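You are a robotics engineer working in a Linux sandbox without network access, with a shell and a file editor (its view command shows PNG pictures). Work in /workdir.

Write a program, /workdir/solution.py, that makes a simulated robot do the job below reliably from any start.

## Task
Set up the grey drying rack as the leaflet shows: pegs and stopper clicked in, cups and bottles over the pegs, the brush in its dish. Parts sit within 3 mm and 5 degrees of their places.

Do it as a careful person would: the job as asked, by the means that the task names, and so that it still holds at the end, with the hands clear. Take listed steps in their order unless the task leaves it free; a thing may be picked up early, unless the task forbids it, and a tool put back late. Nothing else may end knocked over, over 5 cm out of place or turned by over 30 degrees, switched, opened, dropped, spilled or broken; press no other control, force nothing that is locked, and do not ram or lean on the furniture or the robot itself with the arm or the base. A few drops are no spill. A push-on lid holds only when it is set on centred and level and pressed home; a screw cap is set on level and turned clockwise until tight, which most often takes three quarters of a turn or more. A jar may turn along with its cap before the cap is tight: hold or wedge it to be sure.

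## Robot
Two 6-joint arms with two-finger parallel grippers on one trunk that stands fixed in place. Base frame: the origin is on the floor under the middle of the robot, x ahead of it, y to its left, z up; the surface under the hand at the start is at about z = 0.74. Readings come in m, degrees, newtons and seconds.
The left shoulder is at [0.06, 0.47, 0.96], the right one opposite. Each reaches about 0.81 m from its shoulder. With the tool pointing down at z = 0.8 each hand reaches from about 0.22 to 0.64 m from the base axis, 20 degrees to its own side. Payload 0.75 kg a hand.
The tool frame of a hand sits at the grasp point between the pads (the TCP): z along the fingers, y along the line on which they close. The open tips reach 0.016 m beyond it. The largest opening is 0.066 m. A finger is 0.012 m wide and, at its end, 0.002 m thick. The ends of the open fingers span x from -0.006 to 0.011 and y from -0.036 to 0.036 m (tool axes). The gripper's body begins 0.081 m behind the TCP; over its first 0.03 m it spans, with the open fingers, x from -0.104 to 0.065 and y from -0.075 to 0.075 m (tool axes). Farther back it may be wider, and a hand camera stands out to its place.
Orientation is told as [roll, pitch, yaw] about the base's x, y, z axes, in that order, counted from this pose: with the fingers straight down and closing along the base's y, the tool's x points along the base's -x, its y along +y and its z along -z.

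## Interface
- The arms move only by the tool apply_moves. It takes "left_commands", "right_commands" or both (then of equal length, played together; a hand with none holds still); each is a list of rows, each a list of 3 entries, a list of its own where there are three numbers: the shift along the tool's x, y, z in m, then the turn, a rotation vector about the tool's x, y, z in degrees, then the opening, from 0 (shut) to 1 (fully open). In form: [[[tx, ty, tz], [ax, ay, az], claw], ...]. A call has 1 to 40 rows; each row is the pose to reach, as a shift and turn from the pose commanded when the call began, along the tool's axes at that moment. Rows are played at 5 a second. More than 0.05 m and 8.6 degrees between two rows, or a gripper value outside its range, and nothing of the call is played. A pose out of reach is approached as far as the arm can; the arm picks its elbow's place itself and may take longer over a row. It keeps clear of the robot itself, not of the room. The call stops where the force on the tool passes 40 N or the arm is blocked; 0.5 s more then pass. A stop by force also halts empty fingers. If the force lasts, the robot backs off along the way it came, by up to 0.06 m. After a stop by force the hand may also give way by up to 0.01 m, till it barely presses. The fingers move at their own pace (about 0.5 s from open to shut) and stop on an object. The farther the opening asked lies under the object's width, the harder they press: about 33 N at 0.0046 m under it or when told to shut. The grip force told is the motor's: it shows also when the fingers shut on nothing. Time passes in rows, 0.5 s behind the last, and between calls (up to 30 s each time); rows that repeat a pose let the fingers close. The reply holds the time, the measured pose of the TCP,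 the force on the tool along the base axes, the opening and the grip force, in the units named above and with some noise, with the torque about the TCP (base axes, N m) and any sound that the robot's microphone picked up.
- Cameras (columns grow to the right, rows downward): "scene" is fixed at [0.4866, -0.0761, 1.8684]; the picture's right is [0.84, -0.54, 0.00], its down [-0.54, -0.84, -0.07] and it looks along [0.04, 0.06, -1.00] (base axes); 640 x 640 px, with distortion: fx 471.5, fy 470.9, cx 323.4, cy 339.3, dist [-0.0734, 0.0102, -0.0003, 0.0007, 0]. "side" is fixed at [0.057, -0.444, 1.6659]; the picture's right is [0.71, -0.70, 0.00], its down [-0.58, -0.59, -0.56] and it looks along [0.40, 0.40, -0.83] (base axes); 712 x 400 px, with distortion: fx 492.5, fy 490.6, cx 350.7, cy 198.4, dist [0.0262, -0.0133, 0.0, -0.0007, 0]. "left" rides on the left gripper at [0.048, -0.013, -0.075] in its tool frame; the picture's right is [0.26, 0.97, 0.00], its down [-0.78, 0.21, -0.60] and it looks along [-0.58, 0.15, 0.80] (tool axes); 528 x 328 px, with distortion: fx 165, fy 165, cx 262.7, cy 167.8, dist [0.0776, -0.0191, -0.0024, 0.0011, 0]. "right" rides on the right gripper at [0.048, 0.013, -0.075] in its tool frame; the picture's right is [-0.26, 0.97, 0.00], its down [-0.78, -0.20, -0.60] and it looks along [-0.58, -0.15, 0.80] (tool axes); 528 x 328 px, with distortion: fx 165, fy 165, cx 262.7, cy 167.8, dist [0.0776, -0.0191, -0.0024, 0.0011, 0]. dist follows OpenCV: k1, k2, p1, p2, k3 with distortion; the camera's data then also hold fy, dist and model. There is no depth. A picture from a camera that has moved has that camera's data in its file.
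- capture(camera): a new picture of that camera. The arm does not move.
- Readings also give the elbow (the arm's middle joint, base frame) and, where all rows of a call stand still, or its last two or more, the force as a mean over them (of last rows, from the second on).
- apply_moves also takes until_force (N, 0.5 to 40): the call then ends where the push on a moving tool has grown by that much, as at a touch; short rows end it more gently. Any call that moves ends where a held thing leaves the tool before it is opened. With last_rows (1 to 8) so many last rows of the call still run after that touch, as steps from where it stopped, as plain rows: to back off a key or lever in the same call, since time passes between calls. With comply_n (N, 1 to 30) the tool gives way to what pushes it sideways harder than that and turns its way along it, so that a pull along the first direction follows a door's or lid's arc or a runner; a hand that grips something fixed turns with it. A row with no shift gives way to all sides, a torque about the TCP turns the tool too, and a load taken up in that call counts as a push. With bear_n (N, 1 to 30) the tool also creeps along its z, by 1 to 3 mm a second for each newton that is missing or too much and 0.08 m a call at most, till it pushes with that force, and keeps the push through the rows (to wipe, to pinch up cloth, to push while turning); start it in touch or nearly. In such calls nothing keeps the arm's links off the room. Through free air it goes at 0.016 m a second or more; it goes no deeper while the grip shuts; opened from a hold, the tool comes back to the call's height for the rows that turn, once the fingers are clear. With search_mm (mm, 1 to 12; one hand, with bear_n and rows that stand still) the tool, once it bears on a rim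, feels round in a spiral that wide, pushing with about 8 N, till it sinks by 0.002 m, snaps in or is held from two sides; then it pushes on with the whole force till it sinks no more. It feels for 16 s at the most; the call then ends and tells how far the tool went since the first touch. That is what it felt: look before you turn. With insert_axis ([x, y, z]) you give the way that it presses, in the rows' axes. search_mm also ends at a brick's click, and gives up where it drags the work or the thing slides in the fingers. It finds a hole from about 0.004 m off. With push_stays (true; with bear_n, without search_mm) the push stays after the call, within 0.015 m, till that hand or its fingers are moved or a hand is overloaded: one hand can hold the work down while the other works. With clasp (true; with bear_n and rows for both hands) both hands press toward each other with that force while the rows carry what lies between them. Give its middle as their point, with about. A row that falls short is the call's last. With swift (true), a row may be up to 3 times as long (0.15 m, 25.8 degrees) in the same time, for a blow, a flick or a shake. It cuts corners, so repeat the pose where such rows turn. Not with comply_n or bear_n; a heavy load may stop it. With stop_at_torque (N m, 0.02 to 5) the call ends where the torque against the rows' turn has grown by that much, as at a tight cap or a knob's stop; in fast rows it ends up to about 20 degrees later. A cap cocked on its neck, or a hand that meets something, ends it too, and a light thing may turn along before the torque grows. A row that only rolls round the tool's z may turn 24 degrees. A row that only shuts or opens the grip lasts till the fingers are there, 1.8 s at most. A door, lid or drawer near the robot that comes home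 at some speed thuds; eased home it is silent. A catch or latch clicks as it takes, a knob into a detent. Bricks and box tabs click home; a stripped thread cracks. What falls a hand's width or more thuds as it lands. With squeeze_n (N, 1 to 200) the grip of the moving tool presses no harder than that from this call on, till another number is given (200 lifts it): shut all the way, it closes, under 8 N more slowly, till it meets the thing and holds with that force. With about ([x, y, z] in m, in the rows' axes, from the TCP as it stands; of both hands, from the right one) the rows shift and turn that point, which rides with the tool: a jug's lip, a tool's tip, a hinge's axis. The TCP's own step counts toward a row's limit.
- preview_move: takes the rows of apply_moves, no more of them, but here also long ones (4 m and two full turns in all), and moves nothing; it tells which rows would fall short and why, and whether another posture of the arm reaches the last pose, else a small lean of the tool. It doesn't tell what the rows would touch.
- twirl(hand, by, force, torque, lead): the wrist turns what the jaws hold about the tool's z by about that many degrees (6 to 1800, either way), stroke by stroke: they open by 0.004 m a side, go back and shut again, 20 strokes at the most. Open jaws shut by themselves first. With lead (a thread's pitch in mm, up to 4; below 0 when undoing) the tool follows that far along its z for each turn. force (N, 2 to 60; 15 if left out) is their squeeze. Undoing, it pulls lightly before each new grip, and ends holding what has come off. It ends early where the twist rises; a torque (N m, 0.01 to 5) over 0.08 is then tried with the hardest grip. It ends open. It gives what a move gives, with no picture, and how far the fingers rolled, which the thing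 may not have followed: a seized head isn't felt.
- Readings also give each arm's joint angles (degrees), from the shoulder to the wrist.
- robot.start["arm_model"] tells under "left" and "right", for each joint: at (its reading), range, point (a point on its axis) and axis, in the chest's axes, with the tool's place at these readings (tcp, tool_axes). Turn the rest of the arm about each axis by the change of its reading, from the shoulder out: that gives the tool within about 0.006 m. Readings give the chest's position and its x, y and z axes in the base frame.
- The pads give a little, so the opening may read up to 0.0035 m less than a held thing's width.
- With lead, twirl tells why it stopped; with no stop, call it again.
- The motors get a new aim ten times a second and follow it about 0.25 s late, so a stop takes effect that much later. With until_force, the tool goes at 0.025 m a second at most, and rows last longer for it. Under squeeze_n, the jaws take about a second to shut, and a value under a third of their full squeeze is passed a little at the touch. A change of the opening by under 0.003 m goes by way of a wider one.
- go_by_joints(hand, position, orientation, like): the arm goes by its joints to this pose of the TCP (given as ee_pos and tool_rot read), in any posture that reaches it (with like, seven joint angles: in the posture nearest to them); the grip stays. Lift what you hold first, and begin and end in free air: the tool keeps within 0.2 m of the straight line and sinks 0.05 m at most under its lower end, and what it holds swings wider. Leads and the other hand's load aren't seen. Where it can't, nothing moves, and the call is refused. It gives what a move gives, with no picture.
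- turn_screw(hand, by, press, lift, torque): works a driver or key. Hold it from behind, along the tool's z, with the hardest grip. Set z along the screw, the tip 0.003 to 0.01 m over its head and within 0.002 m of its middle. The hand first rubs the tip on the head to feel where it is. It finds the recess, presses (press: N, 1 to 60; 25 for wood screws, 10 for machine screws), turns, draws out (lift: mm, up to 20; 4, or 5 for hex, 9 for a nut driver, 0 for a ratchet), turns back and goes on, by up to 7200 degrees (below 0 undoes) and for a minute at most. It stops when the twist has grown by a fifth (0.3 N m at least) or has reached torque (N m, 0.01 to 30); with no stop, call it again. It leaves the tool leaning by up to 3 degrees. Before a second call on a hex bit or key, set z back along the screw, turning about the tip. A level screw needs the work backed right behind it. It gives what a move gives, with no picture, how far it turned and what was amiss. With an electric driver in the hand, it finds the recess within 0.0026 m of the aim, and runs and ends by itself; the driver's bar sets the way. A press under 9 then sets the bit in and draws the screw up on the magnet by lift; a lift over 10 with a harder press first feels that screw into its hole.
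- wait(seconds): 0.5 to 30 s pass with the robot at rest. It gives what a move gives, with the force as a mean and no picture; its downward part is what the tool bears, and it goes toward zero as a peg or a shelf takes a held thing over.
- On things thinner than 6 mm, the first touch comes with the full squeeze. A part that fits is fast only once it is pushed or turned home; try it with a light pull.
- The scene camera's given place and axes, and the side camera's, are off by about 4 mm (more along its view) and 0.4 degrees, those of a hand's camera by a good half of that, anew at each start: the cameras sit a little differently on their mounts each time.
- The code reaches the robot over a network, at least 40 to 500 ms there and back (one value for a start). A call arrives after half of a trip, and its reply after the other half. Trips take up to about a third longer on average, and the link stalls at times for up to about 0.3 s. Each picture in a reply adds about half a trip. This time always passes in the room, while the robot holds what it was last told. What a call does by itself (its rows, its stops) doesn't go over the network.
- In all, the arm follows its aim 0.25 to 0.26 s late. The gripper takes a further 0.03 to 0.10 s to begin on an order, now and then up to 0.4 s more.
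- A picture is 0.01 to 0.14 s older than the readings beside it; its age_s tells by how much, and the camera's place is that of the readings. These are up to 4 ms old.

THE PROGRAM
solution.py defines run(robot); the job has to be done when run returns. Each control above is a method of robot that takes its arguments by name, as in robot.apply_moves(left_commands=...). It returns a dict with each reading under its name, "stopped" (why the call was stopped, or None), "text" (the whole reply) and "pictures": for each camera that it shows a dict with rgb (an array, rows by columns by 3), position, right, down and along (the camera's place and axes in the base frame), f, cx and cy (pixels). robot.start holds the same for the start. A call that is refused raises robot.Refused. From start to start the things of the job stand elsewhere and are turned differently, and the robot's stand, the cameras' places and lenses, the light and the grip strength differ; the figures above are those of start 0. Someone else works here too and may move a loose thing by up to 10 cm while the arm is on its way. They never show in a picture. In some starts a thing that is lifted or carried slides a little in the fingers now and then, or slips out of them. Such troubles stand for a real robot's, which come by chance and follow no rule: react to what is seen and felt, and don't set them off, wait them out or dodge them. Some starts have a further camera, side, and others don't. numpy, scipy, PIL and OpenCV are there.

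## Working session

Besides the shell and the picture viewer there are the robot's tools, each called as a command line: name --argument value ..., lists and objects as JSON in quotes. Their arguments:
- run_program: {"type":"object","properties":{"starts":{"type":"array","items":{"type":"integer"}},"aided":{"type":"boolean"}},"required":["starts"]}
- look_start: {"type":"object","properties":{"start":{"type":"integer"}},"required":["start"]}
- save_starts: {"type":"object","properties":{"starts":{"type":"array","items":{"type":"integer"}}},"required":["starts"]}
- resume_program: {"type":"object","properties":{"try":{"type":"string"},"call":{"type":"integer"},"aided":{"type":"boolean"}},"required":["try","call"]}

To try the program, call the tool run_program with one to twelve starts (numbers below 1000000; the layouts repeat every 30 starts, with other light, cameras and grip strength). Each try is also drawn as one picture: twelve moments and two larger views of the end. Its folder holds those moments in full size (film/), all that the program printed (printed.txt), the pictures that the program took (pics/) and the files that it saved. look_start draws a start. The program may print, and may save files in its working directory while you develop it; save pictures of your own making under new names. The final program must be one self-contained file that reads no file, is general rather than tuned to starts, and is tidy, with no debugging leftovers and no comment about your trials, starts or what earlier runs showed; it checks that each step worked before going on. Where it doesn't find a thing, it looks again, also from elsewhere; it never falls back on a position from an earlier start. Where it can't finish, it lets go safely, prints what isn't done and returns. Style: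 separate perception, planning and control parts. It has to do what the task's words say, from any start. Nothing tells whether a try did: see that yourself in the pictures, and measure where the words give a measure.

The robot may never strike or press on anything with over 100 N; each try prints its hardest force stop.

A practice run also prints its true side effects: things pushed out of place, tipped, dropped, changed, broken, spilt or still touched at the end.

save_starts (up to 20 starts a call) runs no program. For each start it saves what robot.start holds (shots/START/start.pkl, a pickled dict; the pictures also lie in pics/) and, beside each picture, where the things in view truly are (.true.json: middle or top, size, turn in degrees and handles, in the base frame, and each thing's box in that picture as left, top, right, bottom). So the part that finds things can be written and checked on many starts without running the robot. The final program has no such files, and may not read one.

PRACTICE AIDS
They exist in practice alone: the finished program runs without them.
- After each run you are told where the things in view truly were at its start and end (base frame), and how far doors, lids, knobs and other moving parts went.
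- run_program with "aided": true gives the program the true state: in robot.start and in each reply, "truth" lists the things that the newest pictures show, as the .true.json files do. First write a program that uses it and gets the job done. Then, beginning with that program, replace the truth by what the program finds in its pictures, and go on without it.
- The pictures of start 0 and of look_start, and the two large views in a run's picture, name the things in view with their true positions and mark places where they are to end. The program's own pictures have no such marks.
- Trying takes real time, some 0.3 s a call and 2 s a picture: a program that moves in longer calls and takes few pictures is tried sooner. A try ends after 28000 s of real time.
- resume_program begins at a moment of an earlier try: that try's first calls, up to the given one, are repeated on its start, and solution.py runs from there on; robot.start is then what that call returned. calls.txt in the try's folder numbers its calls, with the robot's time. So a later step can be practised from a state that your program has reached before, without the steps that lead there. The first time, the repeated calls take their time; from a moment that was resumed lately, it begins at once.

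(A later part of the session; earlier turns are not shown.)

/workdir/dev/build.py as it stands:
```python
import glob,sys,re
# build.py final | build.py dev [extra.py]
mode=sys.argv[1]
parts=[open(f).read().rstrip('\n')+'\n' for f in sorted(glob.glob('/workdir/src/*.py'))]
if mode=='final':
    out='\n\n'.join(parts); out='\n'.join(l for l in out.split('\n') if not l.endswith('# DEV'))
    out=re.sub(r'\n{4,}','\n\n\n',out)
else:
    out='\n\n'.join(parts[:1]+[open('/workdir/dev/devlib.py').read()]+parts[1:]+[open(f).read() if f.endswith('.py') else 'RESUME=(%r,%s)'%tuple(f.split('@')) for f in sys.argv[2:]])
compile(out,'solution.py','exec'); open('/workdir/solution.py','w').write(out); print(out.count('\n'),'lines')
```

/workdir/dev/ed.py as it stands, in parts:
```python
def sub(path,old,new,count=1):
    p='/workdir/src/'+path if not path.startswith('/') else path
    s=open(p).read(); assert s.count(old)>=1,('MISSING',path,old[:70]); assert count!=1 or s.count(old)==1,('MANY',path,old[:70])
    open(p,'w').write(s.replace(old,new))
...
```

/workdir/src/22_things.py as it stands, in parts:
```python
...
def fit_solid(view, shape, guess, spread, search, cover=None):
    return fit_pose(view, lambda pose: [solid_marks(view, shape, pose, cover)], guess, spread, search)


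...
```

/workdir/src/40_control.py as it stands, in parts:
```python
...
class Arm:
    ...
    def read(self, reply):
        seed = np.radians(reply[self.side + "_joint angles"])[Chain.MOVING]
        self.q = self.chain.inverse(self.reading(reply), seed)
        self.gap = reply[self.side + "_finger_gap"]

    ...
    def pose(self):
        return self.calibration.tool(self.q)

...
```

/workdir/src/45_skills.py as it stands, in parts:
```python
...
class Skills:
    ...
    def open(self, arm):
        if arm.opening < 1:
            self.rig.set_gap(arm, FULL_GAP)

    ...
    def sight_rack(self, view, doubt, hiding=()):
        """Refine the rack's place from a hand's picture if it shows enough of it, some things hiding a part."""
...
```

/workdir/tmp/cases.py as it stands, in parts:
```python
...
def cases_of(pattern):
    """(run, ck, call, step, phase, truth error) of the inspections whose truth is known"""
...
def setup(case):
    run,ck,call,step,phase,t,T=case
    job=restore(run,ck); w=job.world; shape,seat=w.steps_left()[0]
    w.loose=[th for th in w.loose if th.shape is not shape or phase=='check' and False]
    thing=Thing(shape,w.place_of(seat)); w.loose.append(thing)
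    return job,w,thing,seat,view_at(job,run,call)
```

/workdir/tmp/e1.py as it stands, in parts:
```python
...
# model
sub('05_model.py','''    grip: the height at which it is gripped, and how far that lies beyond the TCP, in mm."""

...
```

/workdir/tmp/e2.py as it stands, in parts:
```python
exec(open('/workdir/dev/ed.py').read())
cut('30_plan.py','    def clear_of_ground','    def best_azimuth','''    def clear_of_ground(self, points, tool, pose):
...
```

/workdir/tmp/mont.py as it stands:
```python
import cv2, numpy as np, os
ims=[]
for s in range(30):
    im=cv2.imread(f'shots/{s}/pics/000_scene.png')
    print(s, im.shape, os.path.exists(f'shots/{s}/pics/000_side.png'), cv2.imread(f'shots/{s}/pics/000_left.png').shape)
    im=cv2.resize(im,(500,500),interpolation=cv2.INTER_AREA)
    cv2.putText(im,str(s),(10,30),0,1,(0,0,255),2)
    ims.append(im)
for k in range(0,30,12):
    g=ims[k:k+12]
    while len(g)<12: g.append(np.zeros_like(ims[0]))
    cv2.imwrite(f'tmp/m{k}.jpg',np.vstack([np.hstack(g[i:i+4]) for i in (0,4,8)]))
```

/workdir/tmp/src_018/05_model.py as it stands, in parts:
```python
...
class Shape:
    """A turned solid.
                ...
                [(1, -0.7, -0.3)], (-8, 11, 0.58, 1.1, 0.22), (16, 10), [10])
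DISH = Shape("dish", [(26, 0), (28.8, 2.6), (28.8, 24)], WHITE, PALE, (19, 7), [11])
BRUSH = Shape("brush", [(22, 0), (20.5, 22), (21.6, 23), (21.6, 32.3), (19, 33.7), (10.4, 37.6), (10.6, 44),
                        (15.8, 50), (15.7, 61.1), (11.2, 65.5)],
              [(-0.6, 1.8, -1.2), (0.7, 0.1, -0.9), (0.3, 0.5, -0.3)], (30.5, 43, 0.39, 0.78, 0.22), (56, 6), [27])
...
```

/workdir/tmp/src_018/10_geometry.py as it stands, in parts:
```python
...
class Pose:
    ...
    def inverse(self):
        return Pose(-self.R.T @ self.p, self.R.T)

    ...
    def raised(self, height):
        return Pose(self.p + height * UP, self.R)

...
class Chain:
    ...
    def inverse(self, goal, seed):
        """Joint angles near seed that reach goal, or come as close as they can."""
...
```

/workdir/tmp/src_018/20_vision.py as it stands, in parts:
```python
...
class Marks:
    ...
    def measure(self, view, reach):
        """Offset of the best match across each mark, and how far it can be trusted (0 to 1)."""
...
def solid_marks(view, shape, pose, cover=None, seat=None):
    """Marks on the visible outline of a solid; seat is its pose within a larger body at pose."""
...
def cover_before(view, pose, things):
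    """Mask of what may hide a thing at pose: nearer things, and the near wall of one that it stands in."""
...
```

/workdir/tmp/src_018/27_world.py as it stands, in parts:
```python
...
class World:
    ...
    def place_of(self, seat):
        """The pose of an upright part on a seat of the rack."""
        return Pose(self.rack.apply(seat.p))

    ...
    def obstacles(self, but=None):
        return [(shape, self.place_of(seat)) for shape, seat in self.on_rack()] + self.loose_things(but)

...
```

```bash
cd /workdir; cat tmp/b7.py; echo ------; grep -n "RESULT\|inspect" runs/018_start10[0-5]/log.txt | grep -i "brush\|dish" | cut -c1-200
```

```text
exec(open('/workdir/tmp/cases.py').read())
C=[c for c in cases_of('01[37]') if c[3] in (9,16) and '30' not in c[0]]
S=[]
for case in C:
    job,w,thing,seat,view=setup(case); shape=thing.shape
    job.skills.sight_rack(view,0.003,[(shape,thing.pose.raised(0.003))])
    S.append((case,w,thing,seat,view))
def ev(step,profile,dz,name):
    E=[]
    for case,w,thing,seat,view in S:
        if case[3]!=step: continue
        shape=Shape('x',profile,thing.shape.contrast); place=w.place_of(seat).raised(dz/1000)
        fit=fit_solid(view,shape,place,[0.003,0.003,0.0003]+[1e-4]*3,6,cover_before(view,place,w.obstacles(thing)))
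        m=solid_marks(view,shape,fit.pose,cover_before(view,place,w.obstacles(thing))); o,t=m.measure(view,2)
        E.append([*(case[5]-((w.rack.inverse()@fit.pose).p-seat.p)[:2]*1000),1000*(fit.pose.p-place.p)[2],fit.support,np.average(o,weights=t),np.sqrt(np.average(np.minimum(o*o,1),weights=t))])
    E=np.array(E); print(name,len(E),'mean',E.mean(0),'sd',E.std(0)[:3])
D=lambda h,r=28.8:[(26,0),(r,2.6),(r,h)]
ev(9,D(24.5),0,'dish as is'); ev(9,D(24),0,'24'); ev(9,D(24,28.6),0,'24 28.6'); ev(9,D(24,29),0,'24 29'); ev(9,D(23.5),0,'23.5')
B=np.array(BRUSH.profile*1000)
ev(16,B,0,'as is'); ev(16,B,-0.5,'dz -.5'); ev(16,B,-1,'dz -1')
b=B.copy(); b[-2:,1]-=0.7; ev(16,b,-0.5,'top -.7, dz -.5')
b=B.copy(); b[-2,1]-=1; b[-1,0]-=0.7; ev(16,b,-0.5,'chamfer, dz -.5')
b=B.copy(); b[-3:,0]-=0.3; ev(16,b,-0.5,'knob r -.3, dz -.5')
------
runs/018_start100/log.txt:220: 360  583.8 inspect dish [-0.6 -0.2  0. ] [-0. -0.  0.] 1.00 | free [-0.6 -0.3  0.1] [-0.  -0.4  0. ] 1.00
runs/018_start100/log.txt:221: 360  583.8 RESULT dish [-0.6 -0.2  0. ] lean 0.1
runs/018_start100/log.txt:325: 490  787.7 inspect brush [1.2 1.1 0.1] [-0.  0. -0.] 0.86 | free [-0.2  0.4  1.1] [-0.4  0.7  0. ] 0.91
runs/018_start100/log.txt:326: 490  787.7 RESULT brush [1.2 1.  0.1] lean 0.1
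runs/018_start100/log.txt:383: 549  915.7 inspect brush [0.2 0.1 0.1] [0. 0. 0.] 0.92 | free [-0.8 -0.3  0.9] [ 0.   0.3 -0. ] 0.93
runs/018_start100/log.txt:384: 549  915.7 RESULT brush [1.5 1.1 0.1] lean 0.0
runs/018_start101/log.txt:231: 381  687.0 inspect dish [0.7 0.1 0.3] [ 0. -0.  0.] 1.00 | free [ 0.4 -0.1  0.8] [ 0.3 -0.3  0. ] 1.00
runs/018_start101/log.txt:232: 381  687.0 RESULT dish [0.7 0.1 0.3] lean 0.2
runs/018_start101/log.txt:351: 543  969.6 inspect brush [0.5 0.2 0. ] [-0. -0.  0.] 0.90 | free [ 0.4 -0.   0.2] [-0.2 -0.1  0. ] 0.88
runs/018_start101/log.txt:352: 543  969.6 RESULT brush [0.5 0.2 0. ] lean 0.0
runs/018_start101/log.txt:420: 616 1135.6 inspect brush [0.4 0.2 0.1] [-0.  0. -0.] 0.82 | free [-0.3 -0.5  1.1] [-0.1 -0.1  0. ] 0.85
runs/018_start101/log.txt:421: 616 1135.6 RESULT brush [1.  0.3 0.1] lean 0.0
runs/018_start102/log.txt:238: 386  737.0 inspect dish [-0.6 -0.1 -0.1] [-0. -0.  0.] 1.00 | free [-0.2  0.1 -0.6] [ 0.1 -0.4  0. ] 1.00
runs/018_start102/log.txt:239: 386  737.0 RESULT dish [-0.6 -0.  -0.1] lean 0.2
runs/018_start102/log.txt:363: 547 1038.2 inspect brush [0.8 0.6 0.1] [-0.  0.  0.] 0.90 | free [-0.3 -0.4  1.3] [-0.4 -0.1 -0. ] 0.92
runs/018_start102/log.txt:364: 547 1038.2 RESULT brush [0.8 0.6 0.1] lean 0.0
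runs/018_start102/log.txt:421: 611 1191.3 inspect brush [-0.2 -0.   0.1] [ 0.  0. -0.] 0.93 | free [-1.4 -0.8  1.2] [-0.1  0.2 -0. ] 0.98
runs/018_start102/log.txt:422: 611 1191.3 RESULT brush [0.6 0.6 0.1] lean 0.0
runs/018_start103/log.txt:226: 362  672.9 inspect dish [0.6 0.4 0.3] [ 0. -0. -0.] 0.97 | free [0.  0.1 1.2] [-0.1 -0.  -0. ] 1.00
runs/018_start103/log.txt:227: 362  672.9 RESULT dish [0.7 0.4 0.3] lean 0.1
runs/018_start103/log.txt:342: 509  922.5 inspect brush [ 1.8 -0.1  0.1] [-0. -0.  0.] 0.90 | free [ 1.1 -0.5  1.9] [ 0.3 -0.9  0. ] 0.91
runs/018_start103/log.txt:343: 509  922.5 RESULT brush [ 1.8 -0.2  0.1] lean 0.1
runs/018_start103/log.txt:353: 522  939.3 inspect brush [0.9 0.7 0.1] [-0.  0.  0.] 0.82 | free [-0.3  0.   1.7] [ 0.1 -0.1 -0. ] 0.89
runs/018_start103/log.txt:354: 522  939.3 RESULT brush [1.  0.6 0.1] lean 0.1
runs/018_start103/log.txt:411: 585 1086.4 inspect brush [0.3 0.1 0.1] [-0. -0.  0.] 0.92 | free [-0.6 -0.8  0.7] [-0.6  0.4 -0. ] 0.90
runs/018_start103/log.txt:412: 585 1086.4 RESULT brush [1.3 0.7 0.1] lean 0.1
runs/018_start104/log.txt:225: 367  566.7 inspect dish [ 0.1 -0.4 -0.1] [-0. -0. -0.] 1.00 | free [ 0.4 -0.3 -0.5] [-0.4  0.1  0. ] 1.00
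runs/018_start104/log.txt:226: 367  566.7 RESULT dish [ 0.1 -0.4 -0.1] lean 0.1
runs/018_start104/log.txt:330: 491  751.2 inspect brush [ 0.5 -0.1  0.1] [-0. -0. -0.] 0.87 | free [-0.1  0.   2.3] [ 1.4 -1.3 -0. ] 0.88
runs/018_start104/log.txt:331: 491  751.2 RESULT brush [ 0.5 -0.2  0.1] lean 0.0
runs/018_start104/log.txt:400: 563  891.4 inspect brush [0.1 0.1 0.1] [0. 0. 0.] 0.92 | free [-0.5 -0.1  1.7] [ 1. -1. -0.] 0.94
runs/018_start104/log.txt:401: 563  891.4 RESULT brush [ 0.6 -0.   0.1] lean 0.0
runs/018_start105/log.txt:229: 377  595.3 inspect dish [ 0.6  0.2 -0.1] [ 0.  0. -0.] 1.00 | free [ 0.6  0.3 -0.1] [0.2 0.3 0. ] 1.00
runs/018_start105/log.txt:230: 377  595.3 RESULT dish [ 0.6  0.2 -0.1] lean 0.1
runs/018_start105/log.txt:334: 502  788.7 inspect brush [ 0.8 -0.2  0.1] [0. 0. 0.] 0.90 | free [ 0.3 -0.2  0.9] [ 0.4 -0.1 -0. ] 0.95
runs/018_start105/log.txt:335: 502  788.7 RESULT brush [ 0.8 -0.3  0.1] lean 0.0
runs/018_start105/log.txt:392: 557  911.1 inspect brush [0.  0.1 0.1] [ 0.  0. -0.] 0.93 | free [-0.5 -0.1  0.9] [ 0.3 -0.2 -0. ] 0.94
runs/018_start105/log.txt:393: 557  911.1 RESULT brush [ 0.8 -0.2  0.1] lean 0.0
```

```bash
cd /workdir; ls runs/019_start110; cut -c1-170 runs/019_start110/log.txt | head -120
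```

```text
calls.txt
film
film.png
joints.txt
log.txt
pics
printed.txt
shots
solution.py
 395  751.7 held [-20.4 -37.1  -1.1] [-47.5  25.7  -0.5] 0.97 108 gap 48.2
 395  751.7 TROUBLE the yellow cup has swivelled in the fingers
 398  761.2 held [-0.   0.4 -0.6] [-0.2  0.4 -0.3] 0.96 108 gap 48.2
 399  764.0 set down [-0.2  0.5  2.3] [-0.1 -0.1  0.1] [0.5, -0.2, 3.2]
 400  765.6 released [-0.6  0.5  2. ] [ 0.1 -0.1  0.2]
 404  773.4 rack located [(array([394.2,   6.3, 753.8]), 3.9, 0.92), (array([394.2,   6.3, 753.8]), 3.9, 0.92)]
 407  779.3 take yellow cup [ 1.4  2.8 -0.7] [ 0.1  2.4 -2. ] 1.00 112
 407  779.3 or [ 409.4 -354.6  770.8] lean 92 to 20 rating 0.97 support 1.00
 409  783.3 take yellow cup [ 0.4 -0.2 -0.1] [-0.2  0.6  0.2] 1.00 111
 409  783.3 or [ 409.7 -354.6  771.2] lean 93 to 20 rating 1.00 support 1.00
 409  783.3 CARRY yellow cup [ 409.7 -354.8  770.8] lean 93 to 20 right 80 -15 -15 [ 423.5 -335.5  755.1] lean 24 cost 6.6
 411  788.9 take yellow cup [-0.6  0.   0.7] [-0.3  0.8 -0.1] 0.99 129
 414  794.9 take yellow cup [0.1 0.4 0.2] [ 1.6  0.5 -0.2] 0.99 183
 415  797.1 at grasp [ 1.  -0.3  0.6] [ 0.3 -0.4 -0.2]
 416  798.7 gap 49.6 expected 50.5 [ 0.6 -0.6 -0.2] [ 0.3 -0.3 -0.2]
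 419  805.8 held [ 0.5 -0.1 -0.3] [ 0.3  0.  -0.1] 0.86 137 gap 49.4
 420  808.7 set down [0.4 0.2 2.5] [ 0.3 -0.1 -0. ] [-4.8, -4.5, 5.1]
 421  810.2 released [1.2 0.8 2.7] [ 0.5 -0.3  0.1]
 422  812.7 PLAN yellow cup [ 423.5 -335.5  744. ] right 30 -10 62 cost 1.5
 424  816.1 take yellow cup [-2.2  1.7 -0.3] [ 0. -0. -0.] 0.94 127
 427  821.5 take yellow cup [0.1 0.1 0.3] [ 0. -0. -0.] 0.92 165
 428  823.5 at grasp [-0.  -0.1  0.3] [ 0.2 -0.2 -0. ]
 429  825.0 gap 51.1 expected 50.5 [1.5 0.2 0.7] [ 0.4 -0.3 -0.3]
 432  832.8 held [0.4 1.3 0.4] [0.2 0.2 0. ] 0.98 146 gap 51.1
 432  832.8 rack seen [-0.1  0.4 -0.9] [-0.1  0.1  0.1] 0.98 224
 434  836.0 held [-0.2 -0.3 -1.1] [ 0.  -0.2  0. ] 0.96 143 gap 50.5
 434  836.0 rack seen [-0.4 -0.1 -0.5] [ 0.   0.1 -0.1] 0.95 157
 438  842.3 set down [ 0.5 -0.8  1.7] [-0.2  0.1  0. ] [2.9, 4.0, -1.7]
 439  843.9 released [ 0.9  0.4 -0.3] [ 0.3 -0.2  0. ]
 441  846.3 rack seen [-0.4  0.  -0.1] [-0.3  0.1  0.1] 0.89 339
 441  846.3 inspect yellow cup [ 0.8 -1.5  0. ] [ 0.  0. -0.] 0.99 | free [ 0.8 -1.5  0.2] [ 0.3 -0.1  0. ] 0.99
 441  846.3 RESULT yellow cup [ 0.7 -1.5  0. ] lean 0.3
 443  848.6 take yellow cup [ 0.4  0.  -0.2] [0. 0. 0.] 0.99 137
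 445  852.4 take yellow cup [-0.3 -0.   0.1] [ 0. -0.  0.] 0.96 171
 446  854.4 at grasp [ 0.3  0.2 -1.2] [0.  0.1 0. ]
 447  856.0 gap 51.0 expected 50.5 [-0.3  0.9 -1.4] [ 0.2 -0.1  0.2]
 449  857.5 held [0.3 0.8 0.1] [-0.1 -0.3  0. ] 0.98 144 gap 51.0
 449  857.5 rack seen [ 0.3  0.1 -0.6] [ 0.   0.  -0.1] 0.91 140
 450  859.6 set down [-0.4  0.1  1.7] [ 0.2 -0.4  0.2] [-0.8, -1.2, -0.7]
 451  861.1 released [0.3 0.5 4.4] [ 0.1 -0.2 -0.2]
 453  863.4 rack seen [ 0.4 -0.2 -0.6] [-0.2  0.   0.1] 0.89 395
 453  863.4 inspect yellow cup [0.2 0.1 0.1] [ 0.  0. -0.] 0.99 | free [0.1 0.1 0.3] [ 0.4 -0.2  0. ] 0.99
 453  863.4 RESULT yellow cup [0.2 0.  0.1] lean 0.2
 454  863.4 PLAN blue cup [ 426.2 -423.3  744. ] right 20 7 57 cost 0.0
 456  871.2 take blue cup [2.4 2.4 0.3] [ 0. -0.  0.] 0.97 129
 461  879.0 take blue cup [-0.2  0.2  0. ] [-0. -0.  0.] 0.91 163
 463  882.4 at grasp [0.8 0.6 0.7] [ 0.1 -0.3  0.2]
 464  884.4 gap 50.5 expected 50.5 [0.4 0.4 0.7] [ 0.2 -0.1  0.3]
 466  888.7    reply apply_moves stopped in row 8 (right hand): the held thing left the tool; the commanded pose is now the measured one ['stopped in row 8 (right hand): 
 466  888.7 TROUBLE the right arm has stopped (stopped in row 8 (right hand): the held thing left the tool; the commanded pose is now the measured one)
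 470  895.1 rack located [(array([394.3,   6.3, 753.8]), 3.9, 0.9), (array([394.3,   6.3, 753.8]), 3.9, 0.9)]
 471  895.1 PLAN blue cup [ 423.3 -421.3  744. ] right 20 8 57 cost 0.0
 473  900.7 take blue cup [2.2 2.1 0.1] [-0. -0.  0.] 0.97 126
 476  905.8 take blue cup [ 0.   0.2 -0.1] [-0. -0.  0.] 0.96 172
 478  909.2 at grasp [0.4 0.1 0.8] [-0.1  0.  -0.1]
 479  910.7 gap 50.5 expected 50.5 [0.5 0.  1. ] [0.  0.  0.1]
 482  918.6 held [0.  0.7 0.1] [ 0.2  0.  -0. ] 0.99 140 gap 50.4
 482  918.6 rack seen [-0.2  0.2 -0.6] [-0.  -0.1  0. ] 1.00 363
 484  921.9 held [ 0.  -0.2  0.3] [-0.  -0.4  0. ] 0.99 140 gap 50.4
 484  921.9 rack seen [ 0.2  0.3 -0.5] [-0.1 -0.1 -0. ] 0.95 428
 487  926.9 set down [-0.4  0.5  0.6] [ 0.2  0.1 -0. ] [11.4, 18.9, -4.0]
 488  928.4 released [-0.7 -0.8 -0.1] [ 0.   0.2 -0.5]
 490  930.6 rack seen [-0.1 -0.2 -0.6] [-0.  -0.1  0. ] 0.96 512
 490  930.6 inspect blue cup [-0.6  0.4  0.1] [-0. -0.  0.] 0.98 | free [-0.5  0.3  0.3] [ 0.1 -0.4 -0. ] 0.99
 490  930.6 RESULT blue cup [-0.5  0.5  0.1] lean 0.1
 491  930.6 PLAN orange cup [ 491.3 -189.8  740. ] right 25 3 52 cost 0.7
 493  936.9 take orange cup [-4.2  0.9  0.2] [ 0. -0.  0.] 0.33 46
 493  936.9 or [ 512.5 -198.   767.1] lean 93 to 153 rating 1.07 support 1.00
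 495  940.6 take orange cup [ 0.4 -0.1 -0.7] [0.  0.1 0.6] 1.00 112
 495  940.6 or [ 513.1 -198.1  766.2] lean 92 to 154 rating 1.04 support 1.00
 497  944.7 take orange cup [ 0.2 -0.   0.1] [ 0.8  0.2 -0.5] 1.00 111
 497  944.7 or [ 513.2 -198.1  766.5] lean 92 to 154 rating 1.08 support 1.00
 497  944.7 CARRY orange cup [ 513.1 -198.2  766.6] lean 92 to 153 right 70 -15 0 [ 423.5 -335.5  755.1] lean 24 cost 14.8
 499  955.4 take orange cup [-1.1 -0.9  0.8] [-0.9 -1.3 -0.2] 0.98 126
 502  961.5 take orange cup [-0.4  0.1  0.2] [-1.   0.5 -0.2] 0.95 154
 505  966.2 at grasp [0.1 0.7 0.4] [ 0.2 -0.2 -0.2]
 506  968.3 gap 50.3 expected 50.5 [0.3 2.8 3.3] [ 0.5 -0.4  0.4]
 510  980.9 held [-1.2  5.9 -2.3] [ 5.4 -2.3 -2.3] 0.78 102 gap 50.3
 511  984.9 set down [-1.6  0.5 -0.2] [0.1 0.4 0. ] [-5.8, -5.8, 7.0]
 512  986.4 released [-1.8  0.4 -0.5] [ 0.2  0.5 -0.1]
 513  989.0 PLAN orange cup [ 423.5 -335.5  744. ] right 20 20 52 cost 0.0
 515  992.6 take orange cup [-3.6  0.2 -0.1] [-0. -0.  0.] 0.93 128
 517  996.2 take orange cup [ 0.2  0.1 -0.1] [-0. -0. -0.] 0.91 155
 518  998.5 at grasp [1.  0.9 0.3] [ 0.3 -0.2 -0.2]
 519 1000.5 gap 50.7 expected 50.5 [2.3 0.2 0.8] [ 0.2 -0.5 -0.4]
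 522 1007.2 held [ 0.6  1.9 -3.4] [ 1.1 -0.  -0. ] 0.99 143 gap 50.1
 522 1007.2 rack seen [ 0.2 -0.2 -0.5] [-0.1 -0.1  0. ] 0.98 417
 524 1010.3 held [ 0.1 -0.1  0. ] [-0.5 -0.2  0. ] 0.98 143 gap 50.1
 524 1010.3 rack seen [-0.   0.  -0.4] [-0.1 -0.1 -0. ] 0.96 414
 528 1016.7 set down [-0.6 -0.   1.5] [-0.1  0.1  0. ] [-2.5, -2.8, -6.4]
 529 1018.2 released [0.1 0.7 2.4] [ 0.1 -0.1  0. ]
 531 1020.4 rack seen [ 0.1 -0.3 -0.4] [-0.1 -0.1 -0. ] 0.98 518
 531 1020.4 inspect orange cup [-0.8 -0.6 -0. ] [ 0.  0. -0.] 0.98 | free [-0.8 -0.5 -0. ] [0.  0.1 0. ] 0.98
 531 1020.4 RESULT orange cup [-0.8 -0.5 -0. ] lean 0.2
```

```bash
cd /workdir; cut -c1-170 runs/019_start110/log.txt | sed -n '120,150p'; ls runs/019_start110/pics | tr '\n' ' '; grep -n "orange" runs/018_start110/log.txt | cut -c1-170 | head -40; cat dev/mont.py
```

```text
443_right.json 443_right.png 446_right.json 446_right.png 452_scene.json 452_scene.png 453_scene.json 453_scene.png 455_right.json 455_right.png 457_right.json 457_right.png 459_right.json 459_right.png 462_right.json 462_right.png 467_right.json 467_right.png 472_right.json 472_right.png 476_right.json 476_right.png 481_right.json 481_right.png 483_right.json 483_right.png 490_right.json 490_right.png 492_right.json 492_right.png 494_right.json 494_right.png 498_right.json 498_right.png 503_right.json 503_right.png 504_scene.json 504_scene.png 506_right.json 506_right.png 511_right.json 511_right.png 520_scene.json 520_scene.png 521_scene.json 521_scene.png 523_right.json 523_right.png 526_right.json 526_right.png 532_right.json 532_right.png 534_right.json 534_right.png 540_right.json 540_right.png 541_scene.json 541_scene.png 543_right.json 543_right.png 545_right.json 545_right.png 547_right.json 547_right.png 549_right.json 549_right.png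 552_right.json 552_right.png 561_right.json 561_right.png 566_right.json 566_right.png 568_right.json 568_right.png 573_right.json 573_right.png 575_right.json 575_right.png 582_right.json 582_right.png 288: 464  891.2 PLAN orange cup [ 491.5 -189.8  740. ] right 25 3 52 cost 0.7
289: 466  897.0 take orange cup [-4.8  0.8  0.9] [ 0. -0.  0.] 0.33 47
291: 468  900.8 take orange cup [ 0.5  0.  -0.8] [0.1 0.3 1.1] 0.99 111
293: 470  904.8 take orange cup [-0.1 -0.1  0.2] [ 0.2  0.  -1.2] 1.00 111
295: 470  904.8 CARRY orange cup [ 512.8 -198.3  766.8] lean 93 to 153 right 70 -15 0 [ 424.8 -333.4  754.9] lean 24 cost 15.0
296: 472  915.1 take orange cup [-0.9 -0.6  0.3] [-1.  -0.3  0.5] 1.00 122
297: 475  921.1 take orange cup [-0.1  0.2  0.2] [-0.1 -0.1 -0.2] 0.94 169
303: 486  946.1 take orange cup [0.3 3.6 7.5] [ 1.1 -1.4 -0.2] 1.00 113
305: 488  950.2 take orange cup [-0.3  0.7  0.4] [0.2 0.3 0.3] 1.00 117
307: 488  950.2 CARRY orange cup [ 390.6 -275.1  779.6] lean 102 to -19 right 80 0 -15 [ 424.8 -333.4  754.9] lean 24 cost 10.1
308: 490  955.7 take orange cup [ 0.6 -0.6 -1.5] [-0.1 -0.1 -0.3] 0.98 131
309: 492  959.9 take orange cup [-0.1  0.1  0.4] [-2.9  1.1  0.7] 0.86 161
315: 501  978.7 PLAN orange cup [ 424.8 -333.4  743.8] right 20 21 52 cost 0.0
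316: 503  983.1 take orange cup [-4.   2.2  0.2] [-0. -0.  0.] 0.96 133
317: 507  989.4 take orange cup [-0.3 -0.  -0.1] [-0.  0. -0.] 0.93 162
327: 519 1009.9 inspect orange cup [ 0.3 -1.  -0. ] [-0.  0. -0.] 0.99 | free [ 0.3 -1.  -0.1] [-0.1  0.1  0. ] 0.99
328: 519 1009.9 RESULT orange cup [ 0.2 -1.  -0. ] lean 0.2
330: 520 1009.9 PLAN orange cup [ 528.5 -266.8  744. ] right 25 53 68 cost 0.6
331: 522 1015.9 take orange cup [ 0.5  2.4 -0.7] [ 0.  0. -0.] 0.97 131
332: 525 1021.0 take orange cup [-0.3 -0.4  0.3] [0. 0. 0.] 0.91 155
342: 538 1044.8 inspect orange cup [-0.7 -1.1 -0.2] [0. 0. 0.] 0.99 | free [-0.7 -0.9 -0.3] [ 0.8 -0.1 -0. ] 0.99
343: 538 1044.8 RESULT orange cup [-0.8 -1.1 -0.2] lean 0.1
440: 660 1294.1 inspect orange cup [ 0.   0.1 -0. ] [-0.  0.  0.] 0.99 | free [ 0.   0.  -0.3] [-0.5  0.6  0. ] 0.99
441: 660 1294.1 RESULT orange cup [ 0.2 -0.9 -0. ] lean 0.0
444: 663 1304.1 inspect orange cup [ 0.2 -0.3 -0.1] [-0.  0.  0.] 0.96 | free [ 0.1 -0.4 -0.2] [-0.2  0.2  0. ] 0.98
445: 663 1304.1 RESULT orange cup [-0.7 -1.4 -0.1] lean 0.0
import sys,cv2,numpy as np
# usage: mont.py out cols scale files...
out,cols,sc=sys.argv[1],int(sys.argv[2]),float(sys.argv[3]); fs=sys.argv[4:]
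ims=[]
for f in fs:
    im=cv2.imread(f)
    if f.endswith(('left.png','right.png')): im=im[::-1,::-1].copy()
    im=cv2.resize(im,None,fx=sc,fy=sc,interpolation=cv2.INTER_CUBIC if sc>1 else cv2.INTER_AREA)
    cv2.putText(im,f.split('/')[-1][:-4],(5,18),0,0.6,(0,0,255),2); ims.append(im)
H=max(i.shape[0] for i in ims);W=max(i.shape[1] for i in ims)
ims=[cv2.copyMakeBorder(i,0,H-i.shape[0],0,W-i.shape[1],cv2.BORDER_CONSTANT) for i in ims]
while len(ims)%cols: ims.append(np.zeros_like(ims[0]))
cv2.imwrite(out,np.vstack([np.hstack(ims[i:i+cols]) for i in range(0,len(ims),cols)]))
```

```bash
cd /workdir; P=runs/019_start110/pics; tail -5 runs/019_start110/log.txt | cut -c1-200; python - <<'E'
import cv2,numpy as np
P='/workdir/runs/019_start110/pics/'
import glob
fs=sorted(glob.glob(P+'*scene.png'))
print(fs)
ims=[]
for f in fs[-5:]:
    im=cv2.imread(f)[230:470,300:560]; im=cv2.resize(im,None,fx=1.6,fy=1.6,interpolation=cv2.INTER_CUBIC); cv2.putText(im,f.split('/')[-1],(5,18),0,0.6,(0,0,255),2); ims.append(im)
cv2.imwrite('/workdir/tmp/m.png',np.hstack(ims[-4:]))
E
```

```text
 528 1016.7 set down [-0.6 -0.   1.5] [-0.1  0.1  0. ] [-2.5, -2.8, -6.4]
 529 1018.2 released [0.1 0.7 2.4] [ 0.1 -0.1  0. ]
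 531 1020.4 rack seen [ 0.1 -0.3 -0.4] [-0.1 -0.1 -0. ] 0.98 518
 531 1020.4 inspect orange cup [-0.8 -0.6 -0. ] [ 0.  0. -0.] 0.98 | free [-0.8 -0.5 -0. ] [0.  0.1 0. ] 0.98
 531 1020.4 RESULT orange cup [-0.8 -0.5 -0. ] lean 0.2
['/workdir/runs/019_start110/pics/452_scene.png', '/workdir/runs/019_start110/pics/453_scene.png', '/workdir/runs/019_start110/pics/504_scene.png', '/workdir/runs/019_start110/pics/520_scene.png', '/workdir/runs/019_start110/pics/521_scene.png', '/workdir/runs/019_start110/pics/541_scene.png']
```

View /workdir/tmp/m.png

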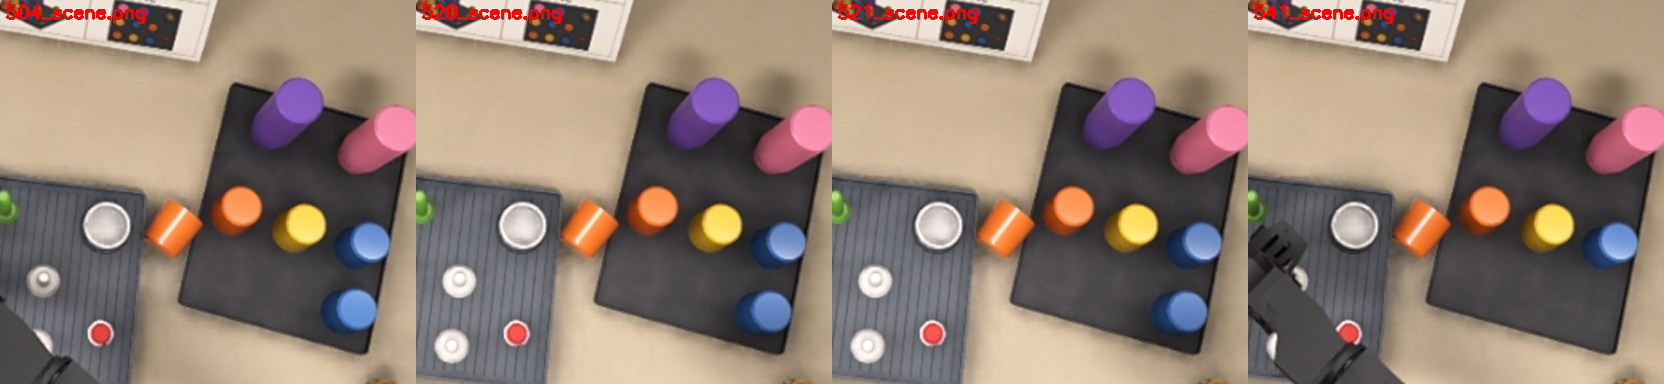

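```bash
cd /workdir; P=runs/019_start110/pics; python dev/mont.py tmp/m.png 3 1.0 $P/549_right.png $P/552_right.png $P/561_right.png $P/566_right.png $P/568_right.png $P/573_right.png; ls runs/019_start110/film; sed -n '/^5[45][0-9]/p' runs/019_start110/calls.txt | cut -c1-150
```

```text
00_0s.png
01_49s.png
02_99s.png
03_143s.png
04_211s.png
05_301s.png
06_415s.png
07_572s.png
08_774s.png
09_860s.png
10_897s.png
11_1021s.png
```

View /workdir/tmp/m.png

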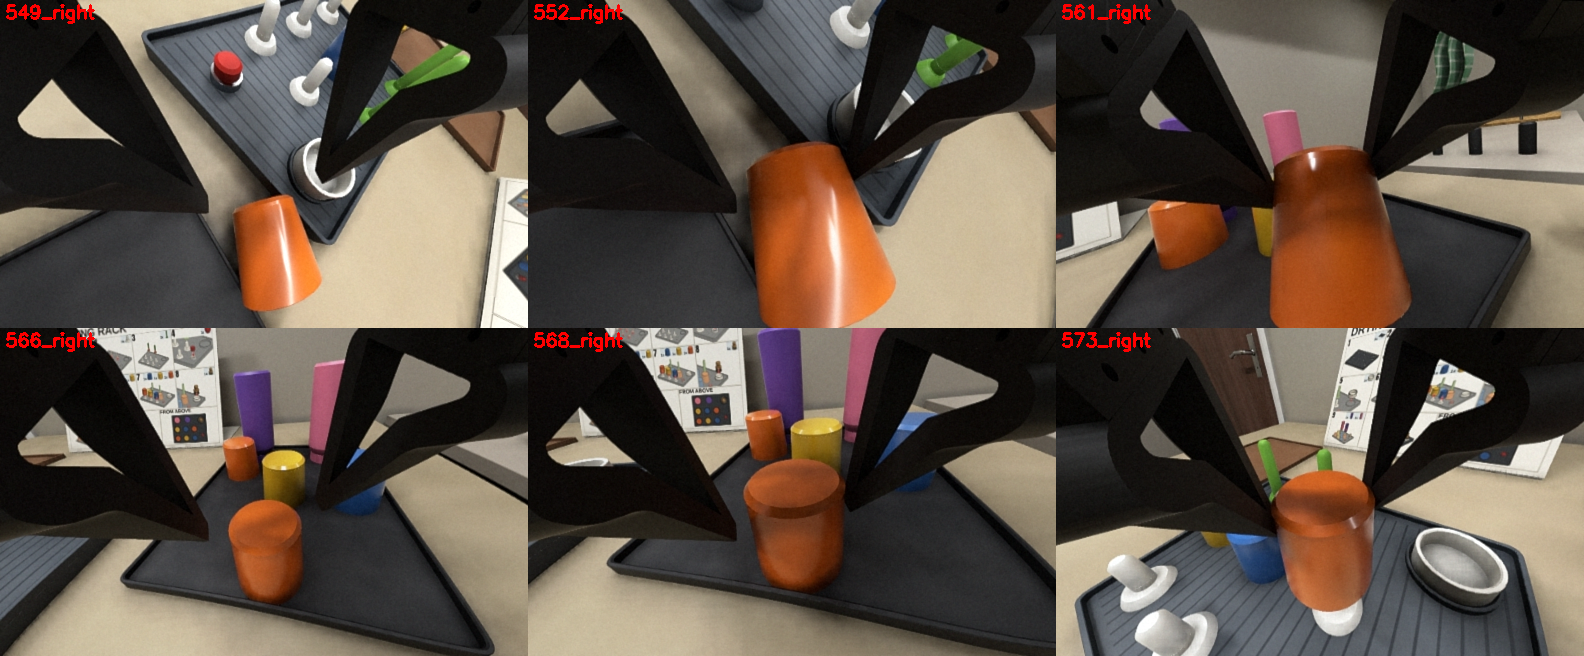

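```bash
cd /workdir; P=runs/019_start110/pics; python dev/mont.py tmp/m.png 3 1.0 $P/543_right.png $P/545_right.png $P/547_right.png
```

```text
(no output)
```

View /workdir/tmp/m.png

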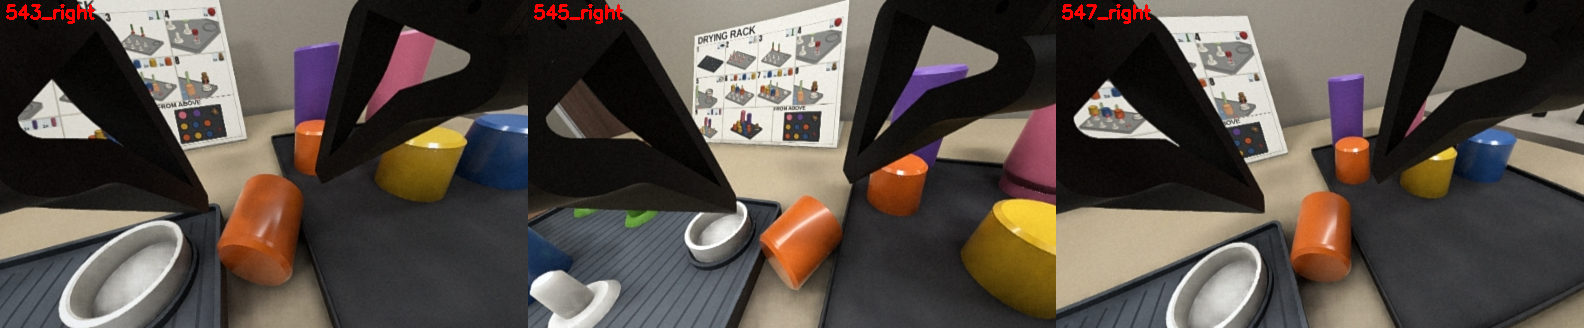

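```bash
cd /workdir; cat tmp/cases.py; python dev/build.py dev; timeout 500 python tmp/b7.py
```

```text
exec(open('/workdir/dev/lib0.py').read())
import re,sys
note=lambda *a:None
num=lambda s:[float(x) for x in s.split()]
def cases_of(pattern):
    """(run, ck, call, step, phase, truth error) of the inspections whose truth is known"""
    out=[]
    for f in sorted(glob.glob('/workdir/runs/%s_*/log.txt'%pattern)):
        run=f.split('/')[-2]; L=open(f).read().split('\n')
        ia=[i for i,l in enumerate(L) if 'TRUTH assembled' in l]
        if not ia: continue
        t=np.array([num(x) for x in re.findall(r'[a-z]{3}\[([^\]]*)\]',L[ia[0]].split('|')[1])])
        if len(t)!=10: continue
        names=re.findall(r'([a-z]{3})\[',L[ia[0]].split('|')[1])
        t=t[[8,0,1,2,3,4,5,9,6,7]]; last={}; step=None
        for l in L[:ia[0]]:
            m=re.search(r'CHECKPOINT (\d+) step (\d+)',l)
            if m: ck,step=int(m.group(1)),int(m.group(2))
            if ' inspect ' in l and step and step>=9: last[step]=(run,ck,int(l.split()[0]),step,'place',t[step-9],t)
        out+=last.values(); k=10; ck=None
        for l in L[ia[0]:]:
            m=re.search(r'CHECKPOINT (\d+) step',l)
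            if m: ck=int(m.group(1))
            if ' inspect ' in l and ck: out.append((run,ck,int(l.split()[0]),k,'check',t[k-9],t)); k+=1; ck=None
    return out
def setup(case):
    run,ck,call,step,phase,t,T=case
    job=restore(run,ck); w=job.world; shape,seat=w.steps_left()[0]
    w.loose=[th for th in w.loose if th.shape is not shape or phase=='check' and False]
    thing=Thing(shape,w.place_of(seat)); w.loose.append(thing)
    return job,w,thing,seat,view_at(job,run,call)
2352 lines
dish as is 16 mean [ 0.86  0.26 -0.05  1.   -0.04  0.15] sd [0.68 0.58 0.08]
24 16 mean [0.57 0.12 0.07 1.   0.05 0.16] sd [0.66 0.57 0.1 ]
24 28.6 16 mean [0.47 0.11 0.19 0.97 0.21 0.32] sd [0.67 0.57 0.08]
24 29 16 mean [ 0.64  0.16 -0.09  1.   -0.07  0.17] sd [0.69 0.58 0.07]
23.5 16 mean [0.26 0.   0.17 0.98 0.17 0.27] sd [0.66 0.57 0.09]
as is 32 mean [ 0.37 -0.22  0.08  0.88  0.2   0.47] sd [0.58 0.4  0.02]
dz -.5 32 mean [-0.05 -0.45  0.1   0.86  0.27  0.51] sd [0.59 0.43 0.02]
dz -1 32 mean [-0.48 -0.68  0.11  0.82  0.33  0.55] sd [0.6  0.46 0.02]
top -.7, dz -.5 32 mean [-0.65 -0.8   0.1   0.81  0.34  0.57] sd [0.62 0.46 0.02]
chamfer, dz -.5 32 mean [-0.84 -0.89  0.1   0.78  0.36  0.59] sd [0.61 0.47 0.02]
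knob r -.3, dz -.5 32 mean [-0.35 -0.64  0.09  0.77  0.37  0.59] sd [0.59 0.5  0.02]
```

```bash
cd /workdir; for s in 100 102 103 105 106; do grep -B14 -m1 "RESULT brush" runs/018_start$s/log.txt | cut -c1-150 | tail -12; echo; done
```

```text
 474  766.9 take brush [ 0.4  0.3 -0.8] [-0.  0.  0.] 0.80 112
 475  768.4 at grasp [-0.  -0.2  0.7] [-0.1 -0.  -0.2]
 476  769.7 gap 30.4 expected 31.5 [ 0.9 -0.   1. ] [ 0.2 -0.1 -0.2]
 479  775.3 held [ 0.6 -0.2  0. ] [-0.3  0.1  0. ] 0.95 94 gap 30.4
 479  775.3 rack seen [ 0.9 -1.5 -0.2] [-0.   0.1  0.1] 0.98 342
 481  777.5 held [-0.   0.1 -0.1] [0.1 0.3 0. ] 0.92 77 gap 30.4
 481  777.5 rack seen [-0.2  0.2 -0.1] [-0.   0.1 -0.1] 0.98 276
 487  784.7 set down [0.2 0.9 1.5] [ 0.1 -0.   0. ] [4.7, 4.7, -3.7]
 488  786.0 released [-0.1  1.4  1.5] [ 0.3 -0.   0.1]
 490  787.7 rack seen [ 0.3 -0.  -0. ] [-0.   0.1 -0.1] 0.99 269
 490  787.7 inspect brush [1.2 1.1 0.1] [-0.  0. -0.] 0.86 | free [-0.2  0.4  1.1] [-0.4  0.7  0. ] 0.91
 490  787.7 RESULT brush [1.2 1.  0.1] lean 0.1

 534 1017.8 take brush [ 0.3  0.  -0.8] [ 0.  0. -0.] 0.95 143
 535 1020.0 at grasp [ 0.  -0.8 -0.9] [-0.2 -0.1  0.1]
 536 1022.1 gap 30.4 expected 31.5 [ 0.5 -0.7 -0.6] [-0.2 -0.2  0.4]
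 539 1026.7 held [0.3 0.8 0.1] [ 0.1  1.  -0. ] 0.93 102 gap 30.4
 539 1026.7 rack seen [0.2 0.1 0.2] [-0.   0.   0.1] 1.00 264
 541 1029.6 held [ 0.   0.1 -0.1] [-0.1  0.2  0. ] 0.83 57 gap 30.4
 541 1029.6 rack seen [ 0.1 -0.1 -0.2] [-0.1  0.   0.1] 1.00 202
 544 1034.6 set down [-0.   0.5  1.1] [0.  0.  0.1] [-3.8, -2.8, 1.8]
 545 1036.1 released [0.6 0.6 1.3] [ 0.1 -0.2 -0.3]
 547 1038.2 rack seen [ 0.1 -0.1  0.2] [-0.   0.  -0.1] 1.00 210
 547 1038.2 inspect brush [0.8 0.6 0.1] [-0.  0.  0.] 0.90 | free [-0.3 -0.4  1.3] [-0.4 -0.1 -0. ] 0.92
 547 1038.2 RESULT brush [0.8 0.6 0.1] lean 0.0

 497  904.1 take brush [-0.2  0.2 -0.6] [-0.  0.  0.] 0.76 105
 499  907.2 at grasp [-0.2  0.6 -0.1] [-0.1  0.1  0. ]
 500  908.6 gap 30.2 expected 31.5 [-0.9  1.9  0.2] [0.3 0.2 0.4]
 503  914.4 held [-0.9 -0.4  0.4] [-0.3  0.6 -0. ] 0.90 94 gap 30.2
 503  914.4 rack seen [ 0.3  0.5 -0.3] [-0.1  0.   0.1] 0.94 347
 505  917.1 held [-0.1  0.3  0.2] [0.4 0.3 0. ] 0.82 68 gap 30.2
 505  917.1 rack seen [-0.1  0.4 -0.3] [-0.  0. -0.] 0.96 272
 506  919.1 set down [ 0.4 -0.2  1.8] [-0.  -0.2 -0.4] [-0.1, -0.5, 3.3]
 507  920.6 released [ 0.6 -0.8  1.6] [-0.2 -0.2 -0.4]
 509  922.5 rack seen [ 0.5 -0.2 -0.1] [-0.   0.  -0.1] 1.00 261
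 509  922.5 inspect brush [ 1.8 -0.1  0.1] [-0. -0.  0.] 0.90 | free [ 1.1 -0.5  1.9] [ 0.3 -0.9  0. ] 0.91
 509  922.5 RESULT brush [ 1.8 -0.2  0.1] lean 0.1

 489  771.8 take brush [-0.1  0.3 -0.5] [ 0.  0. -0.] 0.88 125
 491  774.3 at grasp [-1.2  0.6 -0.3] [ 0.1  0.3 -0.1]
 492  775.6 gap 30.4 expected 31.5 [-0.6  0.6  0.1] [ 0.2  0.1 -0.3]
 495  781.0 held [ 0.2 -0.1  0.2] [-0.6  0.2 -0. ] 0.91 93 gap 30.4
 495  781.0 rack seen [ 0.7 -1.  -0.3] [0.  0.1 0.1] 0.99 300
 497  783.2 held [-0.4  0.3 -0. ] [0.4 0.5 0. ] 0.97 73 gap 30.4
 497  783.2 rack seen [-0.4  0.1 -0.2] [-0.  0. -0.] 1.00 222
 499  785.8 set down [-0.  -0.4  0.9] [ 0.2 -0.  -0. ] [-4.0, -3.2, 2.6]
 500  787.0 released [-0.1 -0.2  1.9] [0.1 0.1 0. ]
 502  788.7 rack seen [ 0.4  0.1 -0.2] [-0.  0.  0.] 1.00 219
 502  788.7 inspect brush [ 0.8 -0.2  0.1] [0. 0. 0.] 0.90 | free [ 0.3 -0.2  0.9] [ 0.4 -0.1 -0. ] 0.95
 502  788.7 RESULT brush [ 0.8 -0.3  0.1] lean 0.0

 465  839.6 take brush [ 0.2  0.1 -0.8] [-0.  0. -0.] 0.82 118
 467  842.7 at grasp [ 1.4 -0.3  0.6] [-0.1 -0.3 -0.2]
 468  844.2 gap 30.2 expected 31.5 [1.2 0.1 0.8] [-0.1 -0.3 -0.2]
 471  849.7 held [-0.   0.1  0.3] [-0.2  0.3 -0. ] 0.93 103 gap 30.2
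 471  849.7 rack seen [ 0.3 -0.5 -0.2] [-0.   0.   0.1] 1.00 357
 473  852.3 held [-0.2 -0.  -0. ] [-0.   0.3  0. ] 0.94 80 gap 30.2
 473  852.3 rack seen [-0.   0.2  0. ] [-0.   0.  -0.1] 0.98 267
 474  854.3 set down [-0.2 -0.2  0.8] [-0.1 -0.2  0.1] [1.7, 1.5, 4.8]
 475  855.8 released [-0.2 -0.3  0.7] [-0.1 -0.2  0.1]
 477  857.6 rack seen [ 0.1 -0.2 -0.1] [0.  0.1 0.1] 1.00 273
 477  857.6 inspect brush [ 0.2 -0.1  0.1] [0. 0. 0.] 0.89 | free [-0.1  0.2  1.1] [ 0.8 -0.5 -0. ] 0.90
 477  857.6 RESULT brush [ 0.2 -0.1  0.1] lean 0.1
```

```bash
cd /workdir; cat > tmp/b8.py <<'E'
exec(open('/workdir/tmp/cases.py').read())
C=[c for c in cases_of('01[78]') if c[3] in (9,16) and '30' not in c[0]]
S=[]
for case in C:
    try:
        job,w,thing,seat,view=setup(case); shape=thing.shape
        job.skills.sight_rack(view,0.003,[(shape,thing.pose.raised(0.003))])
        S.append((case,w,thing,seat,view))
    except Exception as e: print('skip',case[:4],repr(e)[:80])
def ev(step,profile,dz,name):
    E=[]
    for case,w,thing,seat,view in S:
        if case[3]!=step: continue
        shape=Shape('x',profile,thing.shape.contrast); place=w.place_of(seat).raised(dz/1000); cov=cover_before(view,place,w.obstacles(thing))
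        fit=fit_solid(view,shape,place,[0.003,0.003,0.0003]+[1e-4]*3,6,cov)
        free=fit_solid(view,shape,fit.pose,[0.003,0.003,0.003]+[1e-4]*3,0,cov)
        m=solid_marks(view,shape,fit.pose,cov); o,t=m.measure(view,2)
        err=lambda f:case[5]-((w.rack.inverse()@f.pose).p-seat.p)[:2]*1000
        E.append([*err(fit),*err(free),1000*(free.pose.p-place.p)[2],fit.support,np.average(o,weights=t),np.sqrt(np.average(np.minimum(o*o,1),weights=t))])
    E=np.array(E); print('%-22s'%name,len(E),'mean',E.mean(0).round(2),'sd',E.std(0)[:5].round(2))
np.set_printoptions(precision=2,suppress=True,linewidth=200)
B=np.array(BRUSH.profile*1000)
ev(16,B,0,'as is')
for dr,dt in ((0.15,0),(0.3,0),(0.15,-0.3),(0.3,-0.3),(0.3,-0.5)):
    b=B.copy(); b[:,0]+=dr; b[-3:,1]+=dt; ev(16,b,0,'r+%.2f top%.1f'%(dr,dt))
D=lambda h,r=28.8:[(26,0),(r,2.6),(r,h)]
ev(9,D(24),0,'dish 24'); ev(9,D(23.7),0,'23.7'); ev(9,D(23.7,28.9),0,'23.7 28.9')
E
timeout 570 python tmp/b8.py
```

```text
as is                  20 mean [ 0.6  -0.1   1.24  0.25  0.84  0.87  0.19  0.46] sd [0.46 0.38 0.46 0.33 0.23]
r+0.15 top0.0          20 mean [ 0.65 -0.06  0.77 -0.    0.17  0.9   0.06  0.42] sd [0.46 0.38 0.47 0.33 0.22]
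r+0.30 top0.0          20 mean [ 0.73 -0.04  0.28 -0.27 -0.52  0.89 -0.06  0.43] sd [0.48 0.38 0.46 0.32 0.24]
r+0.15 top-0.3         20 mean [ 0.43 -0.2   0.7  -0.05  0.39  0.89  0.1   0.43] sd [0.46 0.39 0.45 0.32 0.24]
r+0.30 top-0.3         20 mean [ 0.48 -0.18  0.22 -0.31 -0.29  0.89 -0.02  0.42] sd [0.47 0.38 0.46 0.33 0.2 ]
r+0.30 top-0.5         20 mean [ 0.32 -0.27  0.17 -0.34 -0.14  0.9   0.    0.42] sd [0.47 0.38 0.45 0.33 0.2 ]
dish 24                10 mean [0.83 0.22 0.94 0.26 0.21 1.   0.04 0.15] sd [0.58 0.56 0.51 0.53 0.49]
23.7                   10 mean [0.68 0.15 0.94 0.26 0.5  1.   0.1  0.19] sd [0.57 0.56 0.5  0.53 0.49]
23.7 28.9              10 mean [0.7  0.16 0.78 0.19 0.16 1.   0.03 0.15] sd [0.58 0.56 0.5  0.53 0.48]
```

```bash
cd /workdir; python - <<'E'
exec(open('/workdir/dev/ed.py').read())
sub('05_model.py','''DISH = Shape("dish", [(26, 0), (28.8, 2.6), (28.8, 24)]''','''DISH = Shape("dish", [(26.1, 0), (28.9, 2.6), (28.9, 23.7)]''')
sub('05_model.py','''[(22, 0), (20.5, 22), (21.6, 23), (21.6, 32.3), (19, 33.7), (10.4, 37.6), (10.6, 44),
                        (15.8, 50), (15.7, 61.1), (11.2, 65.5)]''','''[(22.3, 0), (20.8, 22), (21.9, 23), (21.9, 32.3), (19.3, 33.7), (10.7, 37.6), (10.9, 44),
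                        (16.1, 49.5), (16, 60.6), (11.5, 65)]''')
E
python dev/build.py final; python dev/names.py; grep -n "DEV\|note(\|shot(\|open(" solution.py | grep -v "\.open(\|def open"; python -c "
from PIL import Image; print(Image.open('/workdir/runs/018_start105/film.png').size)"
```

```text
2201 lines
long lines []
(1280, 1000)
```

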